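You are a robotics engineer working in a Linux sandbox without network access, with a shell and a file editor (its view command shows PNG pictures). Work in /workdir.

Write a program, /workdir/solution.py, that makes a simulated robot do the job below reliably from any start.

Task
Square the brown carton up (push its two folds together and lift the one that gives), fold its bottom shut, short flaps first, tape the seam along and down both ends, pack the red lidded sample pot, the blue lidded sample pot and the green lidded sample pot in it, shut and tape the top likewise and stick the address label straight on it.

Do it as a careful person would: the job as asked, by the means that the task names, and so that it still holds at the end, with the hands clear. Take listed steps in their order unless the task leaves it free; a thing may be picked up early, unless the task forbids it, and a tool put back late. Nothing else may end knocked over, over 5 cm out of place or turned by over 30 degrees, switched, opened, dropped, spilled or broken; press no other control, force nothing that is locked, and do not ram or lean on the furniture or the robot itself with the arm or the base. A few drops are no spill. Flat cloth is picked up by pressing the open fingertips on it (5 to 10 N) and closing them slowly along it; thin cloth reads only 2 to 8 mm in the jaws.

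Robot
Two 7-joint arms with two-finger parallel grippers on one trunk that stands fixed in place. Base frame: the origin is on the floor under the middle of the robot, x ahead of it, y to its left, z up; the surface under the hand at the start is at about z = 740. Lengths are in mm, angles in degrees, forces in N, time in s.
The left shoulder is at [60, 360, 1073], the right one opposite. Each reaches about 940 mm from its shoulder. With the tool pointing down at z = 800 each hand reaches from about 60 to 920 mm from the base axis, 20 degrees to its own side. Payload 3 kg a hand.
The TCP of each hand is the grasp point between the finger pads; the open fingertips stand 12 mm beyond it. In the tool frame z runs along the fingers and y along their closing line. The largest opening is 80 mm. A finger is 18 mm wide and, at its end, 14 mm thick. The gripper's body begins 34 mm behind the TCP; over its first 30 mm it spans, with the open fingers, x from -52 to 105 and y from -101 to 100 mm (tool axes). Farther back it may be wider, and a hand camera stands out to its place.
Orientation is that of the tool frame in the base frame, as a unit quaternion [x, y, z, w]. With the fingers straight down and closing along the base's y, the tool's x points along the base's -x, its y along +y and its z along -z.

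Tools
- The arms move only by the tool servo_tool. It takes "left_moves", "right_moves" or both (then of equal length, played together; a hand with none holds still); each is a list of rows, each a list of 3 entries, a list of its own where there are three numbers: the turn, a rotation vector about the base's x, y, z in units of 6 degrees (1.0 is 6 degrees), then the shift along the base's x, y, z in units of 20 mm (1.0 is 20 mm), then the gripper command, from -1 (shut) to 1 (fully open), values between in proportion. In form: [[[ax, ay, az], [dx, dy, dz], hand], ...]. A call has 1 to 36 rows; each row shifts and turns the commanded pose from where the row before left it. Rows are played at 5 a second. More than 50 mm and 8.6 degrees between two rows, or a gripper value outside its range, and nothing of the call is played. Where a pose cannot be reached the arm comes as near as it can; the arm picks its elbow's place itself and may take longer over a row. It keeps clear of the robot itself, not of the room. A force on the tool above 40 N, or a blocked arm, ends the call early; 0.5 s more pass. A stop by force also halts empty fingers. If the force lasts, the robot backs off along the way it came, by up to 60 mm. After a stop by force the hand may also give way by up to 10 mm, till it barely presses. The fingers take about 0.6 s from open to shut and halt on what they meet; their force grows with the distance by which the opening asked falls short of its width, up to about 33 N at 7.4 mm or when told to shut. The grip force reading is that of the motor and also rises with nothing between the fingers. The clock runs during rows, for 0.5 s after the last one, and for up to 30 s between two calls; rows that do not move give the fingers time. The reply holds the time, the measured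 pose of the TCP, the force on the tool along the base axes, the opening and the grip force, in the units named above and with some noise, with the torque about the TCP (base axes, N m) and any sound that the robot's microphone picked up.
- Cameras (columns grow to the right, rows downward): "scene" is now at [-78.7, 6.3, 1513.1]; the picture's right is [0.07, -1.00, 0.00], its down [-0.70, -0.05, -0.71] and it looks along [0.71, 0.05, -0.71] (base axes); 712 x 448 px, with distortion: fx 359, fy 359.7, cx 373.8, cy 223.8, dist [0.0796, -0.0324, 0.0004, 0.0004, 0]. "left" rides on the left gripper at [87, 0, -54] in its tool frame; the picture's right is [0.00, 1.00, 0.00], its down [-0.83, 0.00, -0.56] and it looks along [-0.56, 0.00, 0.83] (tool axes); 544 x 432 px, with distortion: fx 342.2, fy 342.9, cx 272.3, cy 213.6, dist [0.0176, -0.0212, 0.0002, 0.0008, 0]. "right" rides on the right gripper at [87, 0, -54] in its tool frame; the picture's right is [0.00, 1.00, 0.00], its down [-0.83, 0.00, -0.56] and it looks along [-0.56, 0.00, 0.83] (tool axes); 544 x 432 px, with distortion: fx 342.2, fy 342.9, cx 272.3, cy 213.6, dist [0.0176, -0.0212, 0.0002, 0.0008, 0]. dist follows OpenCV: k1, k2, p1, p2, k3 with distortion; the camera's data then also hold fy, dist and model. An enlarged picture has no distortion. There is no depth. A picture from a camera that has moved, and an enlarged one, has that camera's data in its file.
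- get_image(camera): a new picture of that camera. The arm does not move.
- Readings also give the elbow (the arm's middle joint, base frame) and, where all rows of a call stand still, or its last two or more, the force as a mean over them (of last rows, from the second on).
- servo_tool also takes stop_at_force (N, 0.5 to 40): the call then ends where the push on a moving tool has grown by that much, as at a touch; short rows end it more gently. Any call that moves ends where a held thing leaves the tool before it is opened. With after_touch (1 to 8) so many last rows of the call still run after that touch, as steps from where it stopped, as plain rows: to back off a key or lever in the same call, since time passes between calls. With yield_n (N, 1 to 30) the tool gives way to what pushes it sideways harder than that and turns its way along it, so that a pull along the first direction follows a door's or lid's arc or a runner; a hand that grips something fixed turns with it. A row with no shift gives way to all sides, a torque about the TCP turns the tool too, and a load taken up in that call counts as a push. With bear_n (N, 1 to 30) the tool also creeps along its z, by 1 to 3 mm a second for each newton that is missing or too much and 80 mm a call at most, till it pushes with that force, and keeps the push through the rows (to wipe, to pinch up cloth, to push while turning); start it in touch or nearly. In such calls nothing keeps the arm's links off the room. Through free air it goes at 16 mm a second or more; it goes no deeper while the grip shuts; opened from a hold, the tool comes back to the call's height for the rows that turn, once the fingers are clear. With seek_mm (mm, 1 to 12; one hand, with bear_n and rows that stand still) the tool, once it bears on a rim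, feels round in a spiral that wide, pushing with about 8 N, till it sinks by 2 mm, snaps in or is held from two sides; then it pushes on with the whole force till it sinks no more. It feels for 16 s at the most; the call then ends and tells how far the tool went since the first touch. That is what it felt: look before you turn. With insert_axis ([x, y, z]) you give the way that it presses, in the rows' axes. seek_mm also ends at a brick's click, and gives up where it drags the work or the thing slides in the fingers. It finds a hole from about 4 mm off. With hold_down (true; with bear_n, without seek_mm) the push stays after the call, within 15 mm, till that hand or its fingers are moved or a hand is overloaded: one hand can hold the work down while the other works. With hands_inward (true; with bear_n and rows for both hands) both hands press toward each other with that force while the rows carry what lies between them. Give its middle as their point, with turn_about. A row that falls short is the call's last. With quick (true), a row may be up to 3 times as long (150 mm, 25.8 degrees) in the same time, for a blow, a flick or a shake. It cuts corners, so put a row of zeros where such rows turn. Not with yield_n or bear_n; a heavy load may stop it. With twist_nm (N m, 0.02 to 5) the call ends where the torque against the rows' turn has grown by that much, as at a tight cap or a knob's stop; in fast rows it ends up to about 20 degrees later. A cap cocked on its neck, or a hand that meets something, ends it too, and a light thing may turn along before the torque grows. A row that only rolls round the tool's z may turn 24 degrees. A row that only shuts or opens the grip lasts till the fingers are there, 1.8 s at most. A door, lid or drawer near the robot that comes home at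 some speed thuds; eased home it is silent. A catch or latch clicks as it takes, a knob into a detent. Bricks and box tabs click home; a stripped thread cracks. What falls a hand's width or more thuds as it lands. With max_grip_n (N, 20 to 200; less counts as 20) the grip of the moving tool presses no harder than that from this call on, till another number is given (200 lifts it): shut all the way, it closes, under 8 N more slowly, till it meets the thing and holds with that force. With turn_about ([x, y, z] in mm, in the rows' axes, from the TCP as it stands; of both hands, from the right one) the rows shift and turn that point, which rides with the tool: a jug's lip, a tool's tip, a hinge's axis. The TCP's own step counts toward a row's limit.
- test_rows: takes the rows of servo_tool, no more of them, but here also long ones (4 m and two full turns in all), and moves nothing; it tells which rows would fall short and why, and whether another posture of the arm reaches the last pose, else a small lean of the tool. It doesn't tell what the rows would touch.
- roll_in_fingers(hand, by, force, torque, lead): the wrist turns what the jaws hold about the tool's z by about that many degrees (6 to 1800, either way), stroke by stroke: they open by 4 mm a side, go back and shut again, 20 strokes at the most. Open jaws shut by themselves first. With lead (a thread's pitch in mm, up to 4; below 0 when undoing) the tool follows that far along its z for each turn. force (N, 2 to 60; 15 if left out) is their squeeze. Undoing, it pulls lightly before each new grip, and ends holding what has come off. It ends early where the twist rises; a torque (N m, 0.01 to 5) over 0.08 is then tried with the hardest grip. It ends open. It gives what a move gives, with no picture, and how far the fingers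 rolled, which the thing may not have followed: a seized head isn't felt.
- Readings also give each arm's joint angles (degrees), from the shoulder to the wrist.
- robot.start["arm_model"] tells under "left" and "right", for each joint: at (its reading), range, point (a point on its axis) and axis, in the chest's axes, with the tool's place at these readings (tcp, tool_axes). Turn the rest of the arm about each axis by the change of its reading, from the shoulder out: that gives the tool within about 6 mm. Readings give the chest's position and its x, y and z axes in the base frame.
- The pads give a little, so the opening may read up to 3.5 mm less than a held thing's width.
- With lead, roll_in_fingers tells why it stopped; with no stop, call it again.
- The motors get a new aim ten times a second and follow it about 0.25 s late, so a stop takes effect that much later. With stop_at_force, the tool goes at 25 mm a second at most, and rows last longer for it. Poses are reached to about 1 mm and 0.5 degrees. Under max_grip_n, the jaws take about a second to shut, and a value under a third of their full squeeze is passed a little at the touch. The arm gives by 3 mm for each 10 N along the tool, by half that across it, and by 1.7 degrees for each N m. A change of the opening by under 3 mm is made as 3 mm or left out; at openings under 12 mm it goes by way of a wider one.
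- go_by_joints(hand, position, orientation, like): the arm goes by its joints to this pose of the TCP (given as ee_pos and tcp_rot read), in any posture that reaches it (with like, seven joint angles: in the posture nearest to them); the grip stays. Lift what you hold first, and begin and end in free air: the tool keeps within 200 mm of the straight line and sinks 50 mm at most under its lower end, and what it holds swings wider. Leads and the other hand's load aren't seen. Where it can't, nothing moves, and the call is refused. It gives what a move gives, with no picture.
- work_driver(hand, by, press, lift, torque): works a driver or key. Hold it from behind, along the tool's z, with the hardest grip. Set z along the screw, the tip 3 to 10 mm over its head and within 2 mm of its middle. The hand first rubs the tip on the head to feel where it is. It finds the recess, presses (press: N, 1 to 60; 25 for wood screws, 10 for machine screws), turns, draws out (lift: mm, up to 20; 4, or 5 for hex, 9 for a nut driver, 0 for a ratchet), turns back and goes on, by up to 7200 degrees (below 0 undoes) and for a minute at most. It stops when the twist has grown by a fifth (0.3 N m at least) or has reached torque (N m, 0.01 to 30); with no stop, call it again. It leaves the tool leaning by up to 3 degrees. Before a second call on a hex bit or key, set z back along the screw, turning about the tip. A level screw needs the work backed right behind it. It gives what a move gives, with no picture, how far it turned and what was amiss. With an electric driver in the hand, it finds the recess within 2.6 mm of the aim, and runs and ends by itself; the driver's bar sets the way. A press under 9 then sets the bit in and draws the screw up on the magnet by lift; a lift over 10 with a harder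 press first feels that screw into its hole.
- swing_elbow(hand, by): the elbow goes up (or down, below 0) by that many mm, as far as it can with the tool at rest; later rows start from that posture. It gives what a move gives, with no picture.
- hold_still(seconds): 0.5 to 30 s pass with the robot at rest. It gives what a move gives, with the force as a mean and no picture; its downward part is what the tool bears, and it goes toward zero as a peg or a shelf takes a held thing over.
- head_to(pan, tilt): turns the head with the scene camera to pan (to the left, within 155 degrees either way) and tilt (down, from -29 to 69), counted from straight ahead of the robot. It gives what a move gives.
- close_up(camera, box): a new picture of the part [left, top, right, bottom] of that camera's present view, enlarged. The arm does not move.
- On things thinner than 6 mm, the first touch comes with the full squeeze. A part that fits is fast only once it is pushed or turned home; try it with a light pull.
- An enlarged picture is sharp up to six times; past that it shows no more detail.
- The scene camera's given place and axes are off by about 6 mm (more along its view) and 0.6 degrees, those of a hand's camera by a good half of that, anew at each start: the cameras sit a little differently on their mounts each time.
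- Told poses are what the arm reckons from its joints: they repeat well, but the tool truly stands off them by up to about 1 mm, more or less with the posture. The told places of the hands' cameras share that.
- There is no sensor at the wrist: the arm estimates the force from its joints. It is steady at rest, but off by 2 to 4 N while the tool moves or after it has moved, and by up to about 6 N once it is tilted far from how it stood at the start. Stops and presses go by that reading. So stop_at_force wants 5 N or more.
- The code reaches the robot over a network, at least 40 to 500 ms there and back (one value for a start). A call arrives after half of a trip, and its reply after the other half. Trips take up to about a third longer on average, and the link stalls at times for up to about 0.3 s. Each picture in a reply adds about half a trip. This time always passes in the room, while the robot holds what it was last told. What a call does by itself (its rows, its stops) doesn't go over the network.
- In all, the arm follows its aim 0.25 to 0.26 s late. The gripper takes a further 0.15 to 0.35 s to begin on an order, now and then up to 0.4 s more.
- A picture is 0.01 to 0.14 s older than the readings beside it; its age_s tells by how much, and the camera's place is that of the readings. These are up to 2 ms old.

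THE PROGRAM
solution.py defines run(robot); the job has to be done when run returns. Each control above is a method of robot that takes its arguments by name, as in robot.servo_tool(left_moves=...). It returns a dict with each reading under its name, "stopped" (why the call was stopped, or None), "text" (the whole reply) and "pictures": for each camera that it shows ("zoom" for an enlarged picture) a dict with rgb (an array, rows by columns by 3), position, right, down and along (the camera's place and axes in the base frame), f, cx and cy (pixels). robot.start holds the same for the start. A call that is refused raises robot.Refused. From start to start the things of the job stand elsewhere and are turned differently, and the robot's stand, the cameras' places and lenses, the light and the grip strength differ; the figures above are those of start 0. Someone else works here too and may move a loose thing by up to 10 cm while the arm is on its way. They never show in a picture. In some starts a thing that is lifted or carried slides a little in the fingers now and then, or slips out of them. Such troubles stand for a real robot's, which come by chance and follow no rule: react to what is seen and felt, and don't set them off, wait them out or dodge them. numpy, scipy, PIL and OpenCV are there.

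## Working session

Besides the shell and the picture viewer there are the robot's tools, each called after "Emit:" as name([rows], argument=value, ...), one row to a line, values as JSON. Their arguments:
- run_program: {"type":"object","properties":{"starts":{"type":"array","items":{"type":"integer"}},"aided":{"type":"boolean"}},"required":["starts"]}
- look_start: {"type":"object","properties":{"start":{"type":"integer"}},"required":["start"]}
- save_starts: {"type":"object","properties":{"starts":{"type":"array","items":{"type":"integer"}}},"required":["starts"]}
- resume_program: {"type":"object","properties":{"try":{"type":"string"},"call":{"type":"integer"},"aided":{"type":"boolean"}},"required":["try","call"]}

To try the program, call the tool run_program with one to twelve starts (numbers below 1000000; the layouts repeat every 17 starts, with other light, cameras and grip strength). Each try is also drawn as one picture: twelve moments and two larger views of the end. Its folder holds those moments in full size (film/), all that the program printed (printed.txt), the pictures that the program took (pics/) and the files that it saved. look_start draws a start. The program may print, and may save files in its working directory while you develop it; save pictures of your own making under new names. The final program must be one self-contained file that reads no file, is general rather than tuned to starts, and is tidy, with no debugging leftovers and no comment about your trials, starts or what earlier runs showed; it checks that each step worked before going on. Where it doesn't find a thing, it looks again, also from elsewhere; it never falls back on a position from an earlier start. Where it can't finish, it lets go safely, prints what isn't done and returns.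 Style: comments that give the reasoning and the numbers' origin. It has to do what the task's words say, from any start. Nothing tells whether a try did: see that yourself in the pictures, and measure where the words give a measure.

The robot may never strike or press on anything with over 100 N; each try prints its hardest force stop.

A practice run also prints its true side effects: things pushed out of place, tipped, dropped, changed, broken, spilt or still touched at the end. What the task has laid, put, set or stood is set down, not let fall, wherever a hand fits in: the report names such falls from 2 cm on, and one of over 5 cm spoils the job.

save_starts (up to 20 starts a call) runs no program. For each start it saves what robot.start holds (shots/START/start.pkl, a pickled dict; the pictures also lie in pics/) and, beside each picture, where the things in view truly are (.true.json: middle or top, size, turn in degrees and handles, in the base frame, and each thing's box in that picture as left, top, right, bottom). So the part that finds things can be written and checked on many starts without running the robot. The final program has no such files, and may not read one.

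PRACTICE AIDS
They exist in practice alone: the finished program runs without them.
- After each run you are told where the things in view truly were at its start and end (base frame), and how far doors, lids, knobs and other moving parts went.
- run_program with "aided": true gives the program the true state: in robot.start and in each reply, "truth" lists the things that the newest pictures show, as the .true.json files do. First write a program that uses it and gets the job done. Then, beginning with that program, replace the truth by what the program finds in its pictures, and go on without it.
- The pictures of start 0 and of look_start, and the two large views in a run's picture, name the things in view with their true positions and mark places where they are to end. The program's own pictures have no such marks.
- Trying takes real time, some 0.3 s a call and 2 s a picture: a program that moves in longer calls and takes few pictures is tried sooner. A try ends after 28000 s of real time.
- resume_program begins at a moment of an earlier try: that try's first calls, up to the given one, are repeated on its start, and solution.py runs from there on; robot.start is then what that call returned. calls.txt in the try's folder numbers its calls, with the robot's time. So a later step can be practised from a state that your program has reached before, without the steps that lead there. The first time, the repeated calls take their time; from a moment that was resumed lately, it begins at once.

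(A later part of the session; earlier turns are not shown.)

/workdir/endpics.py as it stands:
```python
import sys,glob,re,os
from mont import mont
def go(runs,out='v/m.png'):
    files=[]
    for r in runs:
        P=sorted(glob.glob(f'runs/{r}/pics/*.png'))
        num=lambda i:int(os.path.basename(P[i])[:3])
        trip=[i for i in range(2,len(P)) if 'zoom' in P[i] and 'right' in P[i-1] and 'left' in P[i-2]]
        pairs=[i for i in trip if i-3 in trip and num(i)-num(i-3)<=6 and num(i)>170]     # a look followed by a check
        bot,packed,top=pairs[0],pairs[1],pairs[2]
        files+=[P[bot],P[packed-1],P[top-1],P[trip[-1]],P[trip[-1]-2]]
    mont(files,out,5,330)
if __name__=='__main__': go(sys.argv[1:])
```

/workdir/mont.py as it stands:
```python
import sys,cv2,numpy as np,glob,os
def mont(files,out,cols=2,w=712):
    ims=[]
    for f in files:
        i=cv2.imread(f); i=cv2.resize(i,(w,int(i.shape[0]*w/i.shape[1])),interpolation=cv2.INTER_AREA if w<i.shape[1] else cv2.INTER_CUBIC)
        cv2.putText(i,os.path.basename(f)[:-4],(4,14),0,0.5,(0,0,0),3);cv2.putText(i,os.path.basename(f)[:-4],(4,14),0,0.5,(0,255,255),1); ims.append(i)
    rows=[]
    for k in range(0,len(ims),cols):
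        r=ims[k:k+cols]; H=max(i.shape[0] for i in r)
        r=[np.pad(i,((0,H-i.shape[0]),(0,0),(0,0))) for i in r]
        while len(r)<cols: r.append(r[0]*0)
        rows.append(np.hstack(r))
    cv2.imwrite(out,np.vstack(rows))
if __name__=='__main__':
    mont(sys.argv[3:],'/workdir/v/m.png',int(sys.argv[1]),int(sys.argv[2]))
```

Emit:
run_program(starts=[145,146,147,148,149,150,151,152,153,154])

```text
start 145: the program ran to its end; ended at 871 s after 383 calls; force stops 0; side effects: none; picture: runs/157_start145/film.png
truly, at the start (base frame, mm): brown carton middle [698.0, 63.0, 742.0], turned -86.0 degrees; red lidded sample pot middle [574.0, -222.0, 770.0], turned -86.0 degrees; brown carton inside top [648.0, 60.0, 813.0], turned -86.0 degrees; blue lidded sample pot middle [653.0, -217.0, 770.0], turned -86.0 degrees; green lidded sample pot middle [733.0, -212.0, 770.0], turned -86.0 degrees; address label middle [684.0, 302.0, 823.0], turned -88.0 degrees; label feeder middle [717.0, 303.0, 785.0], turned -88.0 degrees; label board middle [701.0, 303.0, 744.0], turned -88.0 degrees; brown carton left bottom flap middle [608.0, 88.0, 748.0], turned to 0.0 degrees (shut 90.0, open 0.0); brown carton left wall middle [696.0, 93.0, 748.0], turned to 2.0 degrees (shut 90.0, open 0.0); brown carton front bottom flap middle [606.0, 58.0, 742.0], turned to 0.0 degrees (shut 90.0, open 0.0); brown carton left top flap middle [783.0, 99.0, 748.0], turned to 0.0 degrees (shut 90.0, open 0.0); brown carton back bottom flap middle [615.0, -82.0, 751.0], turned to 0.0 degrees (shut 90.0, open 0.0); brown carton front top flap middle [789.0, 69.0, 742.0], turned to 0.0 degrees (shut 90.0, open 0.0); red tape gun middle [700.0, -339.0,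 777.0], turned 4.0 degrees; sample board middle [704.0, -299.0, 744.0], turned -86.0 degrees
truly, at the end (base frame, mm): brown carton middle [657.0, -73.0, 797.0], turned 175.0 degrees; address label middle [660.0, 28.0, 855.0], turned -95.0 degrees; red tape gun middle [692.0, -339.0, 777.0], turned 3.0 degrees; label feeder middle [718.0, 303.0, 785.0], turned -88.0 degrees; sample board middle [704.0, -300.0, 744.0], turned -87.0 degrees; label board middle [702.0, 303.0, 744.0], turned -88.0 degrees; brown carton front top flap middle [660.0, -37.0, 853.0], turned to 90.2 degrees (shut 90.0, open 0.0); brown carton right top flap middle [594.0, 6.0, 849.0], turned to 90.0 degrees (shut 90.0, open 0.0); brown carton back top flap middle [660.0, 35.0, 853.0], turned to 90.3 degrees (shut 90.0, open 0.0); brown carton left top flap middle [726.0, -9.0, 849.0], turned to 90.0 degrees (shut 90.0, open 0.0); brown carton back wall middle [663.0, 71.0, 797.0], turned to 92.8 degrees (shut 90.0, open 0.0); brown carton right wall middle [558.0, 8.0, 797.0], turned to 87.2 degrees (shut 90.0, open 0.0)
truly, parts that move: brown carton left bottom flap turns from 90 (shut) to 0 (open) degrees: 0 at the start, 0 to 172 on the way, 89.7 at the end; brown carton left wall turns from 90 (shut) to 0 (open) degrees: 2 at the start, 2 to 135 on the way, 87.2 at the end; brown carton front bottom flap turns from 90 (shut) to 0 (open) degrees: 0 at the start, -0.2 to 90.4 on the way, 90 at the end; brown carton left top flap turns from 90 (shut) to 0 (open) degrees: 0 at the start, -107.8 to 138.6 on the way, 90 at the end; brown carton back bottom flap turns from 90 (shut) to 0 (open) degrees: 0 at the start, 0 to 90.4 on the way, 90 at the end; brown carton front top flap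 turns from 90 (shut) to 0 (open) degrees: 0 at the start, -123.6 to 90.3 on the way, 90.2 at the end; brown carton back wall turns from 90 (shut) to 0 (open) degrees: 178 at the start, 45 to 178 on the way, 92.8 at the end; brown carton right bottom flap turns from 90 (shut) to 0 (open) degrees: -0 at the start, -0 to 172 on the way, 89.7 at the end
The tape lies within 1 mm of the seam.
Trying again: the red pot is not in the hand.
The tape lies within 0 mm of the seam.
The label lies 0 degrees off the line of the carton.
Done.

start 146: the program ran to its end; ended at 955 s after 382 calls; force stops 0; side effects: none; picture: runs/157_start146/film.png
truly, at the start (base frame, mm): brown carton middle [675.0, 57.0, 742.0], turned -92.0 degrees; red lidded sample pot middle [587.0, -212.0, 770.0], turned -92.0 degrees; brown carton inside top [626.0, 59.0, 813.0], turned -92.0 degrees; blue lidded sample pot middle [667.0, -215.0, 770.0], turned -92.0 degrees; green lidded sample pot middle [746.0, -218.0, 770.0], turned -92.0 degrees; address label middle [757.0, 294.0, 823.0], turned -97.0 degrees; brown carton left bottom flap middle [589.0, 90.0, 748.0], turned to 0.0 degrees (shut 90.0, open 0.0); brown carton front bottom flap middle [584.0, 60.0, 742.0], turned to 0.0 degrees (shut 90.0, open 0.0); brown carton left wall middle [676.0, 87.0, 748.0], turned to 2.0 degrees (shut 90.0, open 0.0); brown carton back bottom flap middle [580.0, -80.0, 751.0], turned to 0.0 degrees (shut 90.0, open 0.0); brown carton left top flap middle [764.0, 85.0, 748.0], turned to 0.0 degrees (shut 90.0, open 0.0); brown carton right bottom flap middle [583.0, -110.0, 744.0], turned to -0.0 degrees (shut 90.0, open 0.0); brown carton back wall middle [672.0,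 -83.0, 751.0], turned to 178.0 degrees (shut 90.0, open 0.0); brown carton front top flap middle [767.0, 55.0, 742.0], turned to 0.0 degrees (shut 90.0, open 0.0); red tape gun middle [700.0, -341.0, 777.0], turned -2.0 degrees; brown carton right wall middle [671.0, -113.0, 744.0], turned to 2.0 degrees (shut 90.0, open 0.0)
truly, at the end (base frame, mm): brown carton middle [656.0, -59.0, 797.0], turned 176.0 degrees; address label middle [657.0, 42.0, 855.0], turned -95.0 degrees; red tape gun middle [701.0, -341.0, 777.0], turned -3.0 degrees; sample board middle [707.0, -303.0, 744.0], turned -93.0 degrees; label feeder middle [789.0, 290.0, 785.0], turned -97.0 degrees; brown carton front top flap middle [658.0, -23.0, 853.0], turned to 90.2 degrees (shut 90.0, open 0.0); label board middle [773.0, 292.0, 744.0], turned -97.0 degrees; brown carton back top flap middle [657.0, 49.0, 853.0], turned to 90.2 degrees (shut 90.0, open 0.0); brown carton right top flap middle [592.0, 20.0, 849.0], turned to 89.9 degrees (shut 90.0, open 0.0); brown carton back wall middle [660.0, 85.0, 797.0], turned to 92.8 degrees (shut 90.0, open 0.0); brown carton left top flap middle [724.0, 6.0, 849.0], turned to 89.9 degrees (shut 90.0, open 0.0)
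truly, parts that move: brown carton left bottom flap turns from 90 (shut) to 0 (open) degrees: 0 at the start, 0 to 172 on the way, 89.7 at the end; brown carton front bottom flap turns from 90 (shut) to 0 (open) degrees: 0 at the start, -0.1 to 90.4 on the way, 90 at the end; brown carton left wall turns from 90 (shut) to 0 (open) degrees: 2 at the start, 2 to 135 on the way, 87.2 at the end; brown carton back bottom flap turns from 90 (shut) to 0 (open) degrees: 0 at the start, 0 to 90.4 on the way, 90 at the end; brown carton left top flap turns from 90 (shut) to 0 (open) degrees: 0 at the start, -105.1 to 136.7 on the way, 89.9 at the end; brown carton right bottom flap turns from 90 (shut) to 0 (open) degrees: -0 at the start, -0 to 172 on the way, 89.7 at the end; brown carton back wall turns from 90 (shut) to 0 (open) degrees: 178 at the start, 45 to 178 on the way, 92.8 at the end; brown carton front top flap turns from 90 (shut) to 0 (open) degrees: 0 at the start, -123.5 to 90.3 on the way, 90.2 at the end
The tape lies within 1 mm of the seam.
The tape lies within 1 mm of the seam.
The label lies 0 degrees off the line of the carton.
Done.

start 147: the program ran to its end; ended at 963 s after 374 calls; force stops 0; side effects: none; picture: runs/157_start147/film.png
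truly, at the start (base frame, mm): brown carton middle [705.0, 62.0, 742.0], turned -96.0 degrees; red lidded sample pot middle [589.0, -216.0, 770.0], turned -93.0 degrees; brown carton inside top [656.0, 66.0, 813.0], turned -96.0 degrees; blue lidded sample pot middle [669.0, -221.0, 770.0], turned -93.0 degrees; green lidded sample pot middle [749.0, -225.0, 770.0], turned -93.0 degrees; address label middle [675.0, 279.0, 823.0], turned -78.0 degrees; label feeder middle [707.0, 286.0, 785.0], turned -78.0 degrees; brown carton left bottom flap middle [621.0, 100.0, 748.0], turned to 0.0 degrees (shut 90.0, open 0.0); label board middle [691.0, 282.0, 744.0], turned -78.0 degrees; brown carton front bottom flap middle [614.0, 70.0, 742.0], turned to 0.0 degrees (shut 90.0, open 0.0); brown carton left wall middle [708.0, 92.0, 748.0], turned to 2.0 degrees (shut 90.0, open 0.0); red tape gun middle [700.0, -347.0, 777.0], turned -3.0 degrees; sample board middle [709.0, -308.0, 744.0], turned -93.0 degrees; brown carton right bottom flap middle [602.0, -99.0, 744.0], turned to -0.0 degrees (shut 90.0, open 0.0); brown carton back bottom flap middle [601.0, -69.0, 751.0], turned to 0.0 degrees (shut 90.0, open 0.0); brown carton right wall middle [689.0, -108.0, 744.0], turned to 2.0 degrees (shut 90.0, open 0.0)
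truly, at the end (base frame, mm): brown carton middle [657.0, -65.0, 797.0], turned 175.0 degrees; address label middle [658.0, 39.0, 855.0], turned -95.0 degrees; red tape gun middle [695.0, -343.0, 777.0], turned -3.0 degrees; label feeder middle [708.0, 286.0, 785.0], turned -78.0 degrees; sample board middle [709.0, -308.0, 744.0], turned -93.0 degrees; label board middle [692.0, 282.0, 744.0], turned -78.0 degrees; brown carton front top flap middle [660.0, -29.0, 853.0], turned to 90.2 degrees (shut 90.0, open 0.0); brown carton right top flap middle [594.0, 14.0, 849.0], turned to 89.9 degrees (shut 90.0, open 0.0); brown carton back top flap middle [659.0, 43.0, 853.0], turned to 90.2 degrees (shut 90.0, open 0.0); brown carton back wall middle [662.0, 79.0, 797.0], turned to 92.7 degrees (shut 90.0, open 0.0); brown carton left top flap middle [725.0, 0.0, 849.0], turned to 89.9 degrees (shut 90.0, open 0.0); brown carton right wall middle [558.0, 16.0, 797.0], turned to 87.3 degrees (shut 90.0, open 0.0)
truly, parts that move: brown carton left bottom flap turns from 90 (shut) to 0 (open) degrees: 0 at the start, 0 to 172 on the way, 89.7 at the end; brown carton front bottom flap turns from 90 (shut) to 0 (open) degrees: 0 at the start, -0.1 to 90.4 on the way, 90 at the end; brown carton left wall turns from 90 (shut) to 0 (open) degrees: 2 at the start, 2 to 135 on the way, 87.3 at the end; brown carton right bottom flap turns from 90 (shut) to 0 (open) degrees: -0 at the start, -0 to 172 on the way, 89.7 at the end; brown carton back bottom flap turns from 90 (shut) to 0 (open) degrees: 0 at the start, 0 to 90.4 on the way, 90 at the end; brown carton right wall turns from 90 (shut) to 0 (open) degrees: 2 at the start, 2 to 135 on the way, 87.3 at the end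; brown carton back wall turns from 90 (shut) to 0 (open) degrees: 178 at the start, 45 to 178 on the way, 92.7 at the end; brown carton right top flap turns from 90 (shut) to 0 (open) degrees: -0 at the start, -108.9 to 138.9 on the way, 89.9 at the end
The tape lies within 1 mm of the seam.
The tape lies within 0 mm of the seam.
The label lies 0 degrees off the line of the carton.
Done.

start 148: the program ran to its end; ended at 931 s after 373 calls; force stops 0; side effects: none; picture: runs/157_start148/film.png
truly, at the start (base frame, mm): brown carton middle [693.0, 78.0, 742.0], turned -85.0 degrees; red lidded sample pot middle [580.0, -227.0, 770.0], turned -88.0 degrees; brown carton inside top [643.0, 73.0, 813.0], turned -85.0 degrees; blue lidded sample pot middle [660.0, -224.0, 770.0], turned -88.0 degrees; green lidded sample pot middle [739.0, -222.0, 770.0], turned -88.0 degrees; address label middle [728.0, 318.0, 823.0], turned -111.0 degrees; red tape gun middle [701.0, -348.0, 777.0], turned 2.0 degrees; sample board middle [708.0, -308.0, 744.0], turned -88.0 degrees; brown carton left bottom flap middle [603.0, 100.0, 748.0], turned to 0.0 degrees (shut 90.0, open 0.0); brown carton left wall middle [690.0, 108.0, 748.0], turned to 2.0 degrees (shut 90.0, open 0.0); brown carton right bottom flap middle [621.0, -99.0, 744.0], turned to -0.0 degrees (shut 90.0, open 0.0); brown carton front bottom flap middle [602.0, 70.0, 742.0], turned to 0.0 degrees (shut 90.0, open 0.0); label feeder middle [758.0, 306.0, 785.0], turned -111.0 degrees; brown carton back bottom flap middle [614.0, -70.0, 751.0], turned to 0.0 degrees (shut 90.0, open 0.0); brown carton right wall middle [708.0, -92.0, 744.0], turned to 2.0 degrees (shut 90.0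, open 0.0); brown carton left top flap middle [777.0, 115.0, 748.0], turned to 0.0 degrees (shut 90.0, open 0.0)
truly, at the end (base frame, mm): brown carton middle [657.0, -71.0, 797.0], turned 175.0 degrees; address label middle [660.0, 28.0, 855.0], turned -95.0 degrees; red tape gun middle [695.0, -349.0, 777.0], turned 2.0 degrees; label feeder middle [757.0, 306.0, 785.0], turned -111.0 degrees; sample board middle [708.0, -308.0, 745.0], turned -88.0 degrees; brown carton front top flap middle [660.0, -36.0, 853.0], turned to 90.2 degrees (shut 90.0, open 0.0); label board middle [742.0, 312.0, 744.0], turned -111.0 degrees; brown carton right top flap middle [594.0, 8.0, 849.0], turned to 89.9 degrees (shut 90.0, open 0.0); brown carton back top flap middle [659.0, 37.0, 853.0], turned to 90.2 degrees (shut 90.0, open 0.0); brown carton back wall middle [662.0, 72.0, 797.0], turned to 92.8 degrees (shut 90.0, open 0.0); brown carton left top flap middle [726.0, -6.0, 849.0], turned to 89.9 degrees (shut 90.0, open 0.0); brown carton right wall middle [558.0, 9.0, 797.0], turned to 87.2 degrees (shut 90.0, open 0.0)
truly, parts that move: brown carton left bottom flap turns from 90 (shut) to 0 (open) degrees: 0 at the start, 0 to 172 on the way, 89.7 at the end; brown carton left wall turns from 90 (shut) to 0 (open) degrees: 2 at the start, 2 to 135 on the way, 87.2 at the end; brown carton right bottom flap turns from 90 (shut) to 0 (open) degrees: -0 at the start, -0 to 172 on the way, 89.7 at the end; brown carton front bottom flap turns from 90 (shut) to 0 (open) degrees: 0 at the start, -0.3 to 90.4 on the way, 90 at the end; brown carton back bottom flap turns from 90 (shut) to 0 (open) degrees: 0 at the start, 0 to 90.4 on the way, 90 at the end; brown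 carton right wall turns from 90 (shut) to 0 (open) degrees: 2 at the start, 2 to 135 on the way, 87.2 at the end; brown carton left top flap turns from 90 (shut) to 0 (open) degrees: 0 at the start, -107.8 to 136.6 on the way, 89.9 at the end; brown carton back wall turns from 90 (shut) to 0 (open) degrees: 178 at the start, 45 to 178 on the way, 92.8 at the end
The tape lies within 1 mm of the seam.
The tape lies within 0 mm of the seam.
The label lies 0 degrees off the line of the carton.
Done.

start 149: the program ran to its end; ended at 1047 s after 373 calls; force stops 0; side effects: none; picture: runs/157_start149/film.png
truly, at the start (base frame, mm): brown carton middle [675.0, 62.0, 742.0], turned -95.0 degrees; red lidded sample pot middle [572.0, -240.0, 770.0], turned -89.0 degrees; brown carton inside top [625.0, 66.0, 813.0], turned -95.0 degrees; blue lidded sample pot middle [652.0, -238.0, 770.0], turned -89.0 degrees; green lidded sample pot middle [732.0, -237.0, 770.0], turned -89.0 degrees; address label middle [715.0, 286.0, 823.0], turned -66.0 degrees; brown carton right bottom flap middle [574.0, -100.0, 744.0], turned to -0.0 degrees (shut 90.0, open 0.0); brown carton back bottom flap middle [572.0, -70.0, 751.0], turned to 0.0 degrees (shut 90.0, open 0.0); red tape gun middle [692.0, -362.0, 777.0], turned 1.0 degrees; sample board middle [698.0, -322.0, 744.0], turned -89.0 degrees; brown carton right wall middle [661.0, -108.0, 744.0], turned to 2.0 degrees (shut 90.0, open 0.0); brown carton back wall middle [663.0, -77.0, 751.0], turned to 178.0 degrees (shut 90.0, open 0.0); brown carton left bottom flap middle [590.0, 99.0, 748.0], turned to 0.0 degrees (shut 90.0, open 0.0); brown carton left wall middle [677.0, 92.0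, 748.0], turned to 2.0 degrees (shut 90.0, open 0.0); brown carton front bottom flap middle [584.0, 69.0, 742.0], turned to 0.0 degrees (shut 90.0, open 0.0); label feeder middle [745.0, 300.0, 785.0], turned -66.0 degrees
truly, at the end (base frame, mm): brown carton middle [661.0, -95.0, 797.0], turned 180.0 degrees; address label middle [657.0, 6.0, 855.0], turned -91.0 degrees; red tape gun middle [688.0, -361.0, 777.0], turned 0.0 degrees; label feeder middle [746.0, 300.0, 785.0], turned -65.0 degrees; sample board middle [698.0, -323.0, 744.0], turned -89.0 degrees; brown carton front top flap middle [661.0, -60.0, 853.0], turned to 90.2 degrees (shut 90.0, open 0.0); label board middle [731.0, 294.0, 744.0], turned -65.0 degrees; brown carton right top flap middle [592.0, -21.0, 849.0], turned to 89.9 degrees (shut 90.0, open 0.0); brown carton left top flap middle [724.0, -25.0, 849.0], turned to 89.9 degrees (shut 90.0, open 0.0); brown carton right wall middle [556.0, -23.0, 797.0], turned to 87.2 degrees (shut 90.0, open 0.0); brown carton back top flap middle [655.0, 13.0, 853.0], turned to 90.2 degrees (shut 90.0, open 0.0); brown carton back wall middle [656.0, 48.0, 797.0], turned to 92.8 degrees (shut 90.0, open 0.0)
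truly, parts that move: brown carton right bottom flap turns from 90 (shut) to 0 (open) degrees: -0 at the start, -0 to 172 on the way, 89.7 at the end; brown carton back bottom flap turns from 90 (shut) to 0 (open) degrees: 0 at the start, 0 to 90.4 on the way, 90 at the end; brown carton right wall turns from 90 (shut) to 0 (open) degrees: 2 at the start, 2 to 135 on the way, 87.2 at the end; brown carton back wall turns from 90 (shut) to 0 (open) degrees: 178 at the start, 45 to 178 on the way, 92.8 at the end; brown carton left bottom flap turns from 90 (shut) to 0 (open) degrees: 0 at the start, 0 to 172 on the way, 89.7 at the end; brown carton left wall turns from 90 (shut) to 0 (open) degrees: 2 at the start, 2 to 135 on the way, 87.2 at the end; brown carton front bottom flap turns from 90 (shut) to 0 (open) degrees: 0 at the start, 0 to 90.4 on the way, 90 at the end; brown carton right top flap turns from 90 (shut) to 0 (open) degrees: -0 at the start, -112.1 to 134.7 on the way, 89.9 at the end
The tape lies within 0 mm of the seam.
The tape lies within 0 mm of the seam.
The label lies 0 degrees off the line of the carton.
Done.

start 150: the program ran to its end; ended at 841 s after 373 calls; force stops 0; side effects: none; picture: runs/157_start150/film.png
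truly, at the start (base frame, mm): brown carton middle [697.0, 70.0, 742.0], turned -97.0 degrees; red lidded sample pot middle [572.0, -253.0, 769.0], turned -90.0 degrees; brown carton inside top [648.0, 76.0, 813.0], turned -97.0 degrees; blue lidded sample pot middle [652.0, -253.0, 769.0], turned -90.0 degrees; green lidded sample pot middle [732.0, -254.0, 769.0], turned -90.0 degrees; address label middle [706.0, 328.0, 823.0], turned -80.0 degrees; red tape gun middle [690.0, -378.0, 777.0], turned 0.0 degrees; sample board middle [697.0, -339.0, 744.0], turned -90.0 degrees; label feeder middle [738.0, 334.0, 785.0], turned -80.0 degrees; brown carton right bottom flap middle [589.0, -88.0, 744.0], turned to -0.0 degrees (shut 90.0, open 0.0); brown carton right wall middle [676.0, -99.0, 744.0], turned to 2.0 degrees (shut 90.0, open 0.0); brown carton left bottom flap middle [615.0, 111.0, 748.0], turned to 0.0 degrees (shut 90.0, open 0.0); brown carton back bottom flap middle [589.0, -58.0, 751.0], turned to 0.0 degrees (shut 90.0, open 0.0); brown carton back wall middle [680.0, -69.0, 751.0], turned to 178.0 degrees (shut 90.0, open 0.0); brown carton front bottom flap middle [607.0, 81.0, 742.0], turned to 0.0 degrees (shut 90.0, open 0.0); label board middle [723.0, 331.0, 744.0], turned -80.0 degrees
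truly, at the end (base frame, mm): brown carton middle [661.0, -104.0, 797.0], turned 179.0 degrees; address label middle [657.0, -2.0, 855.0], turned -91.0 degrees; red tape gun middle [679.0, -378.0, 777.0], turned 0.0 degrees; label feeder middle [739.0, 334.0, 785.0], turned -80.0 degrees; brown carton front top flap middle [662.0, -69.0, 853.0], turned to 90.2 degrees (shut 90.0, open 0.0); sample board middle [696.0, -339.0, 744.0], turned -90.0 degrees; label board middle [723.0, 331.0, 744.0], turned -80.0 degrees; brown carton right top flap middle [593.0, -30.0, 849.0], turned to 89.9 degrees (shut 90.0, open 0.0); brown carton left top flap middle [726.0, -35.0, 849.0], turned to 89.9 degrees (shut 90.0, open 0.0); brown carton right wall middle [558.0, -31.0, 797.0], turned to 87.3 degrees (shut 90.0, open 0.0); brown carton back top flap middle [657.0, 4.0, 853.0], turned to 90.3 degrees (shut 90.0, open 0.0)
truly, parts that move: brown carton right bottom flap turns from 90 (shut) to 0 (open) degrees: -0 at the start, -0 to 172 on the way, 89.7 at the end; brown carton right wall turns from 90 (shut) to 0 (open) degrees: 2 at the start, 2 to 135 on the way, 87.3 at the end; brown carton left bottom flap turns from 90 (shut) to 0 (open) degrees: 0 at the start, 0 to 172 on the way, 89.7 at the end; brown carton back bottom flap turns from 90 (shut) to 0 (open) degrees: 0 at the start, 0 to 90.4 on the way, 90 at the end; brown carton back wall turns from 90 (shut) to 0 (open) degrees: 178 at the start, 45 to 178 on the way, 92.7 at the end; brown carton front bottom flap turns from 90 (shut) to 0 (open) degrees: 0 at the start, -0.1 to 90.3 on the way, 90 at the end; brown carton right top flap turns from 90 (shut) to 0 (open) degrees: -0 at the start, -109.4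 to 144.9 on the way, 89.9 at the end; brown carton left wall turns from 90 (shut) to 0 (open) degrees: 2 at the start, 2 to 135 on the way, 87.3 at the end
The tape lies within 0 mm of the seam.
The tape lies within 1 mm of the seam.
The label lies 0 degrees off the line of the carton.
Done.

start 151: the program ran to its end; ended at 913 s after 380 calls; force stops 0; side effects: none; picture: runs/157_start151/film.png
truly, at the start (base frame, mm): brown carton middle [735.0, 50.0, 742.0], turned -86.0 degrees; red lidded sample pot middle [574.0, -250.0, 770.0], turned -85.0 degrees; brown carton inside top [686.0, 46.0, 813.0], turned -86.0 degrees; blue lidded sample pot middle [654.0, -243.0, 770.0], turned -85.0 degrees; green lidded sample pot middle [733.0, -236.0, 770.0], turned -85.0 degrees; address label middle [646.0, 283.0, 823.0], turned -94.0 degrees; red tape gun middle [703.0, -364.0, 777.0], turned 5.0 degrees; label feeder middle [679.0, 281.0, 785.0], turned -94.0 degrees; sample board middle [706.0, -324.0, 744.0], turned -85.0 degrees; label board middle [663.0, 282.0, 744.0], turned -94.0 degrees; brown carton right bottom flap middle [660.0, -126.0, 744.0], turned to -0.0 degrees (shut 90.0, open 0.0); brown carton back bottom flap middle [654.0, -96.0, 751.0], turned to 0.0 degrees (shut 90.0, open 0.0); brown carton left bottom flap middle [646.0, 73.0, 748.0], turned to 0.0 degrees (shut 90.0, open 0.0); brown carton left wall middle [733.0, 80.0, 748.0], turned to 2.0 degrees (shut 90.0, open 0.0); brown carton right wall middle [748.0, -120.0, 744.0], turned to 2.0 degrees (shut 90.0, open 0.0); brown carton front bottom flap middle [644.0, 43.0, 742.0], turned to 0.0 degrees (shut 90.0, open 0.0)
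truly, at the end (base frame, mm): brown carton middle [662.0, -100.0, 797.0], turned 178.0 degrees; address label middle [659.0, 2.0, 855.0], turned -92.0 degrees; label feeder middle [678.0, 282.0, 785.0], turned -94.0 degrees; red tape gun middle [697.0, -362.0, 777.0], turned 5.0 degrees; brown carton front top flap middle [663.0, -64.0, 853.0], turned to 90.2 degrees (shut 90.0, open 0.0); label board middle [662.0, 283.0, 744.0], turned -94.0 degrees; sample board middle [709.0, -326.0, 744.0], turned -86.0 degrees; brown carton right top flap middle [594.0, -25.0, 849.0], turned to 90.0 degrees (shut 90.0, open 0.0); brown carton left top flap middle [727.0, -31.0, 849.0], turned to 90.0 degrees (shut 90.0, open 0.0); brown carton right wall middle [559.0, -25.0, 797.0], turned to 87.3 degrees (shut 90.0, open 0.0); brown carton back top flap middle [658.0, 8.0, 853.0], turned to 90.3 degrees (shut 90.0, open 0.0)
truly, parts that move: brown carton right bottom flap turns from 90 (shut) to 0 (open) degrees: -0 at the start, -0 to 172 on the way, 89.7 at the end; brown carton back bottom flap turns from 90 (shut) to 0 (open) degrees: 0 at the start, 0 to 90.4 on the way, 90 at the end; brown carton left bottom flap turns from 90 (shut) to 0 (open) degrees: 0 at the start, 0 to 172 on the way, 89.7 at the end; brown carton left wall turns from 90 (shut) to 0 (open) degrees: 2 at the start, 2 to 135 on the way, 87.3 at the end; brown carton right wall turns from 90 (shut) to 0 (open) degrees: 2 at the start, 2 to 135 on the way, 87.3 at the end; brown carton front bottom flap turns from 90 (shut) to 0 (open) degrees: 0 at the start, -0.3 to 90.4 on the way, 90 at the end; brown carton back wall turns from 90 (shut) to 0 (open) degrees: 178 at the start, 45 to 178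 on the way, 92.7 at the end; brown carton left top flap turns from 90 (shut) to 0 (open) degrees: 0 at the start, -107.3 to 134.4 on the way, 90 at the end
The tape lies within 1 mm of the seam.
Trying again: the tape gun is not in the hand.
The tape lies within 1 mm of the seam.
The label lies 0 degrees off the line of the carton.
Done.

start 152: the program ran to its end; ended at 870 s after 378 calls; force stops 0; side effects: none; picture: runs/157_start152/film.png
truly, at the start (base frame, mm): brown carton middle [692.0, 73.0, 742.0], turned -87.0 degrees; red lidded sample pot middle [574.0, -241.0, 770.0], turned -90.0 degrees; brown carton inside top [643.0, 70.0, 813.0], turned -87.0 degrees; blue lidded sample pot middle [654.0, -241.0, 770.0], turned -90.0 degrees; green lidded sample pot middle [734.0, -240.0, 770.0], turned -90.0 degrees; address label middle [684.0, 306.0, 823.0], turned -100.0 degrees; brown carton left bottom flap middle [604.0, 99.0, 748.0], turned to 0.0 degrees (shut 90.0, open 0.0); brown carton front bottom flap middle [601.0, 68.0, 742.0], turned to 0.0 degrees (shut 90.0, open 0.0); brown carton left wall middle [691.0, 103.0, 748.0], turned to 2.0 degrees (shut 90.0, open 0.0); label feeder middle [717.0, 300.0, 785.0], turned -100.0 degrees; label board middle [701.0, 303.0, 744.0], turned -100.0 degrees; brown carton left top flap middle [778.0, 107.0, 748.0], turned to 0.0 degrees (shut 90.0, open 0.0); brown carton front top flap middle [784.0, 77.0, 742.0], turned to 0.0 degrees (shut 90.0, open 0.0); brown carton back bottom flap middle [608.0, -71.0, 751.0], turned to 0.0 degrees (shut 90.0, open 0.0); brown carton back wall middle [699.0, -67.0, 751.0], turned to 178.0 degrees (shut 90.0, open 0.0); red tape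 gun middle [693.0, -365.0, 777.0], turned 0.0 degrees
truly, at the end (base frame, mm): brown carton middle [656.0, -90.0, 797.0], turned 177.0 degrees; address label middle [657.0, 10.0, 855.0], turned -93.0 degrees; label feeder middle [717.0, 300.0, 785.0], turned -100.0 degrees; red tape gun middle [694.0, -365.0, 777.0], turned 0.0 degrees; sample board middle [700.0, -326.0, 744.0], turned -90.0 degrees; brown carton front top flap middle [658.0, -54.0, 853.0], turned to 90.2 degrees (shut 90.0, open 0.0); label board middle [701.0, 303.0, 744.0], turned -100.0 degrees; brown carton right top flap middle [590.0, -13.0, 849.0], turned to 89.9 degrees (shut 90.0, open 0.0); brown carton left top flap middle [722.0, -23.0, 849.0], turned to 89.9 degrees (shut 90.0, open 0.0); brown carton right wall middle [555.0, -13.0, 797.0], turned to 87.2 degrees (shut 90.0, open 0.0); brown carton back top flap middle [655.0, 18.0, 853.0], turned to 90.2 degrees (shut 90.0, open 0.0); brown carton back wall middle [657.0, 54.0, 797.0], turned to 92.8 degrees (shut 90.0, open 0.0)
truly, parts that move: brown carton left bottom flap turns from 90 (shut) to 0 (open) degrees: 0 at the start, 0 to 172 on the way, 89.7 at the end; brown carton front bottom flap turns from 90 (shut) to 0 (open) degrees: 0 at the start, -0.4 to 90.4 on the way, 90 at the end; brown carton left wall turns from 90 (shut) to 0 (open) degrees: 2 at the start, 2 to 135 on the way, 87.2 at the end; brown carton left top flap turns from 90 (shut) to 0 (open) degrees: 0 at the start, -106.4 to 135.2 on the way, 89.9 at the end; brown carton front top flap turns from 90 (shut) to 0 (open) degrees: 0 at the start, -122.9 to 90.3 on the way, 90.2 at the end; brown carton back bottom flap turns from 90 (shut)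 to 0 (open) degrees: 0 at the start, 0 to 90.4 on the way, 90 at the end; brown carton back wall turns from 90 (shut) to 0 (open) degrees: 178 at the start, 45 to 178 on the way, 92.8 at the end; brown carton right bottom flap turns from 90 (shut) to 0 (open) degrees: -0 at the start, -0 to 172 on the way, 89.7 at the end
The tape lies within 0 mm of the seam.
The tape lies within 0 mm of the seam.
The label lies 0 degrees off the line of the carton.
Done.

start 153: the program ran to its end; ended at 885 s after 372 calls; force stops 0; side effects: none; picture: runs/157_start153/film.png
truly, at the start (base frame, mm): brown carton middle [676.0, 52.0, 742.0], turned -86.0 degrees; red lidded sample pot middle [581.0, -239.0, 770.0], turned -89.0 degrees; brown carton inside top [626.0, 49.0, 813.0], turned -86.0 degrees; blue lidded sample pot middle [661.0, -238.0, 770.0], turned -89.0 degrees; green lidded sample pot middle [741.0, -236.0, 770.0], turned -89.0 degrees; address label middle [678.0, 265.0, 823.0], turned -79.0 degrees; label feeder middle [711.0, 271.0, 785.0], turned -79.0 degrees; brown carton left bottom flap middle [587.0, 77.0, 748.0], turned to 0.0 degrees (shut 90.0, open 0.0); brown carton right bottom flap middle [600.0, -123.0, 744.0], turned to -0.0 degrees (shut 90.0, open 0.0); label board middle [695.0, 268.0, 744.0], turned -79.0 degrees; brown carton back bottom flap middle [594.0, -93.0, 751.0], turned to 0.0 degrees (shut 90.0, open 0.0); red tape gun middle [701.0, -362.0, 777.0], turned 1.0 degrees; brown carton front bottom flap middle [585.0, 46.0, 742.0], turned to 0.0 degrees (shut 90.0, open 0.0); brown carton left wall middle [674.0, 82.0, 748.0], turned to 2.0 degrees (shut 90.0, open 0.0); sample board middle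 [708.0, -322.0, 745.0], turned -89.0 degrees; brown carton right wall middle [687.0, -117.0, 744.0], turned to 2.0 degrees (shut 90.0, open 0.0)
truly, at the end (base frame, mm): brown carton middle [661.0, -91.0, 797.0], turned 179.0 degrees; address label middle [656.0, 12.0, 855.0], turned -92.0 degrees; red tape gun middle [693.0, -366.0, 777.0], turned 1.0 degrees; label feeder middle [711.0, 271.0, 785.0], turned -79.0 degrees; sample board middle [708.0, -323.0, 744.0], turned -89.0 degrees; brown carton front top flap middle [662.0, -55.0, 853.0], turned to 90.2 degrees (shut 90.0, open 0.0); label board middle [695.0, 268.0, 744.0], turned -79.0 degrees; brown carton right top flap middle [593.0, -16.0, 849.0], turned to 89.9 degrees (shut 90.0, open 0.0); brown carton left top flap middle [725.0, -22.0, 849.0], turned to 89.9 degrees (shut 90.0, open 0.0); brown carton right wall middle [557.0, -17.0, 797.0], turned to 87.3 degrees (shut 90.0, open 0.0); brown carton back top flap middle [657.0, 17.0, 853.0], turned to 90.2 degrees (shut 90.0, open 0.0); brown carton back wall middle [658.0, 53.0, 797.0], turned to 92.7 degrees (shut 90.0, open 0.0)
truly, parts that move: brown carton left bottom flap turns from 90 (shut) to 0 (open) degrees: 0 at the start, 0 to 172 on the way, 89.7 at the end; brown carton right bottom flap turns from 90 (shut) to 0 (open) degrees: -0 at the start, -0 to 172 on the way, 89.7 at the end; brown carton back bottom flap turns from 90 (shut) to 0 (open) degrees: 0 at the start, 0 to 90.4 on the way, 90 at the end; brown carton front bottom flap turns from 90 (shut) to 0 (open) degrees: 0 at the start, 0 to 90.4 on the way, 90 at the end; brown carton left wall turns from 90 (shut) to 0 (open) degrees: 2 at the start, 2 to 135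 on the way, 87.3 at the end; brown carton right wall turns from 90 (shut) to 0 (open) degrees: 2 at the start, 2 to 135 on the way, 87.3 at the end; brown carton back wall turns from 90 (shut) to 0 (open) degrees: 178 at the start, 45 to 178 on the way, 92.7 at the end; brown carton left top flap turns from 90 (shut) to 0 (open) degrees: 0 at the start, -107.5 to 133.4 on the way, 89.9 at the end
The tape lies within 0 mm of the seam.
The tape lies within 0 mm of the seam.
The label lies 0 degrees off the line of the carton.
Done.

start 154: the program ran to its end; ended at 864 s after 384 calls; force stops 0; side effects: none; picture: runs/157_start154/film.png
truly, at the start (base frame, mm): brown carton middle [714.0, 65.0, 742.0], turned -94.0 degrees; red lidded sample pot middle [594.0, -214.0, 770.0], turned -96.0 degrees; brown carton inside top [665.0, 68.0, 813.0], turned -94.0 degrees; blue lidded sample pot middle [673.0, -222.0, 770.0], turned -96.0 degrees; green lidded sample pot middle [752.0, -230.0, 770.0], turned -96.0 degrees; address label middle [689.0, 310.0, 823.0], turned -83.0 degrees; red tape gun middle [698.0, -350.0, 777.0], turned -6.0 degrees; brown carton left bottom flap middle [629.0, 101.0, 748.0], turned to 0.0 degrees (shut 90.0, open 0.0); label feeder middle [722.0, 314.0, 785.0], turned -83.0 degrees; brown carton front bottom flap middle [623.0, 71.0, 742.0], turned to 0.0 degrees (shut 90.0, open 0.0); sample board middle [709.0, -311.0, 744.0], turned -96.0 degrees; label board middle [706.0, 312.0, 744.0], turned -83.0 degrees; brown carton left wall middle [716.0, 95.0, 748.0], turned to 2.0 degrees (shut 90.0, open 0.0); brown carton right bottom flap middle [615.0, -99.0, 744.0], turned to -0.0 degrees (shut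 90.0, open 0.0); brown carton right wall middle [702.0, -105.0, 744.0], turned to 2.0 degrees (shut 90.0, open 0.0); brown carton back bottom flap middle [613.0, -68.0, 751.0], turned to 0.0 degrees (shut 90.0, open 0.0)
truly, at the end (base frame, mm): brown carton middle [656.0, -62.0, 797.0], turned 175.0 degrees; address label middle [658.0, 39.0, 855.0], turned -95.0 degrees; red tape gun middle [693.0, -349.0, 777.0], turned -6.0 degrees; label feeder middle [721.0, 315.0, 785.0], turned -83.0 degrees; sample board middle [710.0, -312.0, 744.0], turned -96.0 degrees; label board middle [706.0, 312.0, 744.0], turned -83.0 degrees; brown carton front top flap middle [659.0, -27.0, 853.0], turned to 90.2 degrees (shut 90.0, open 0.0); brown carton back top flap middle [659.0, 46.0, 853.0], turned to 90.3 degrees (shut 90.0, open 0.0); brown carton right top flap middle [593.0, 17.0, 849.0], turned to 89.9 degrees (shut 90.0, open 0.0); brown carton back wall middle [662.0, 81.0, 797.0], turned to 92.8 degrees (shut 90.0, open 0.0); brown carton left top flap middle [725.0, 2.0, 849.0], turned to 89.9 degrees (shut 90.0, open 0.0); brown carton right wall middle [558.0, 18.0, 797.0], turned to 87.2 degrees (shut 90.0, open 0.0)
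truly, parts that move: brown carton left bottom flap turns from 90 (shut) to 0 (open) degrees: 0 at the start, 0 to 172 on the way, 89.7 at the end; brown carton front bottom flap turns from 90 (shut) to 0 (open) degrees: 0 at the start, -0.1 to 90.3 on the way, 90 at the end; brown carton left wall turns from 90 (shut) to 0 (open) degrees: 2 at the start, 2 to 135 on the way, 87.2 at the end; brown carton right bottom flap turns from 90 (shut) to 0 (open) degrees: -0 at the start, -0 to 172 on the way, 89.7 at the end; brown carton right wall turns from 90 (shut) to 0 (open) degrees: 2 at the start, 2 to 135 on the way, 87.2 at the end; brown carton back bottom flap turns from 90 (shut) to 0 (open) degrees: 0 at the start, 0 to 90.4 on the way, 90 at the end; brown carton back wall turns from 90 (shut) to 0 (open) degrees: 178 at the start, 45 to 178 on the way, 92.8 at the end; brown carton right top flap turns from 90 (shut) to 0 (open) degrees: -0 at the start, -107.5 to 138 on the way, 89.9 at the end
The tape lies within 1 mm of the seam.
Trying again: the green pot is not in the hand.
The tape lies within 1 mm of the seam.
The label lies 0 degrees off the line of the carton.
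Done.
```

```bash
cd /workdir && python3 endpics.py 157_start145 157_start146 157_start147 157_start148 157_start149 && cp v/m.png v/m1.png && python3 endpics.py 157_start150 157_start151 157_start152 157_start153 157_start154 && cp v/m.png v/m2.png
```

```text
(no output)
```

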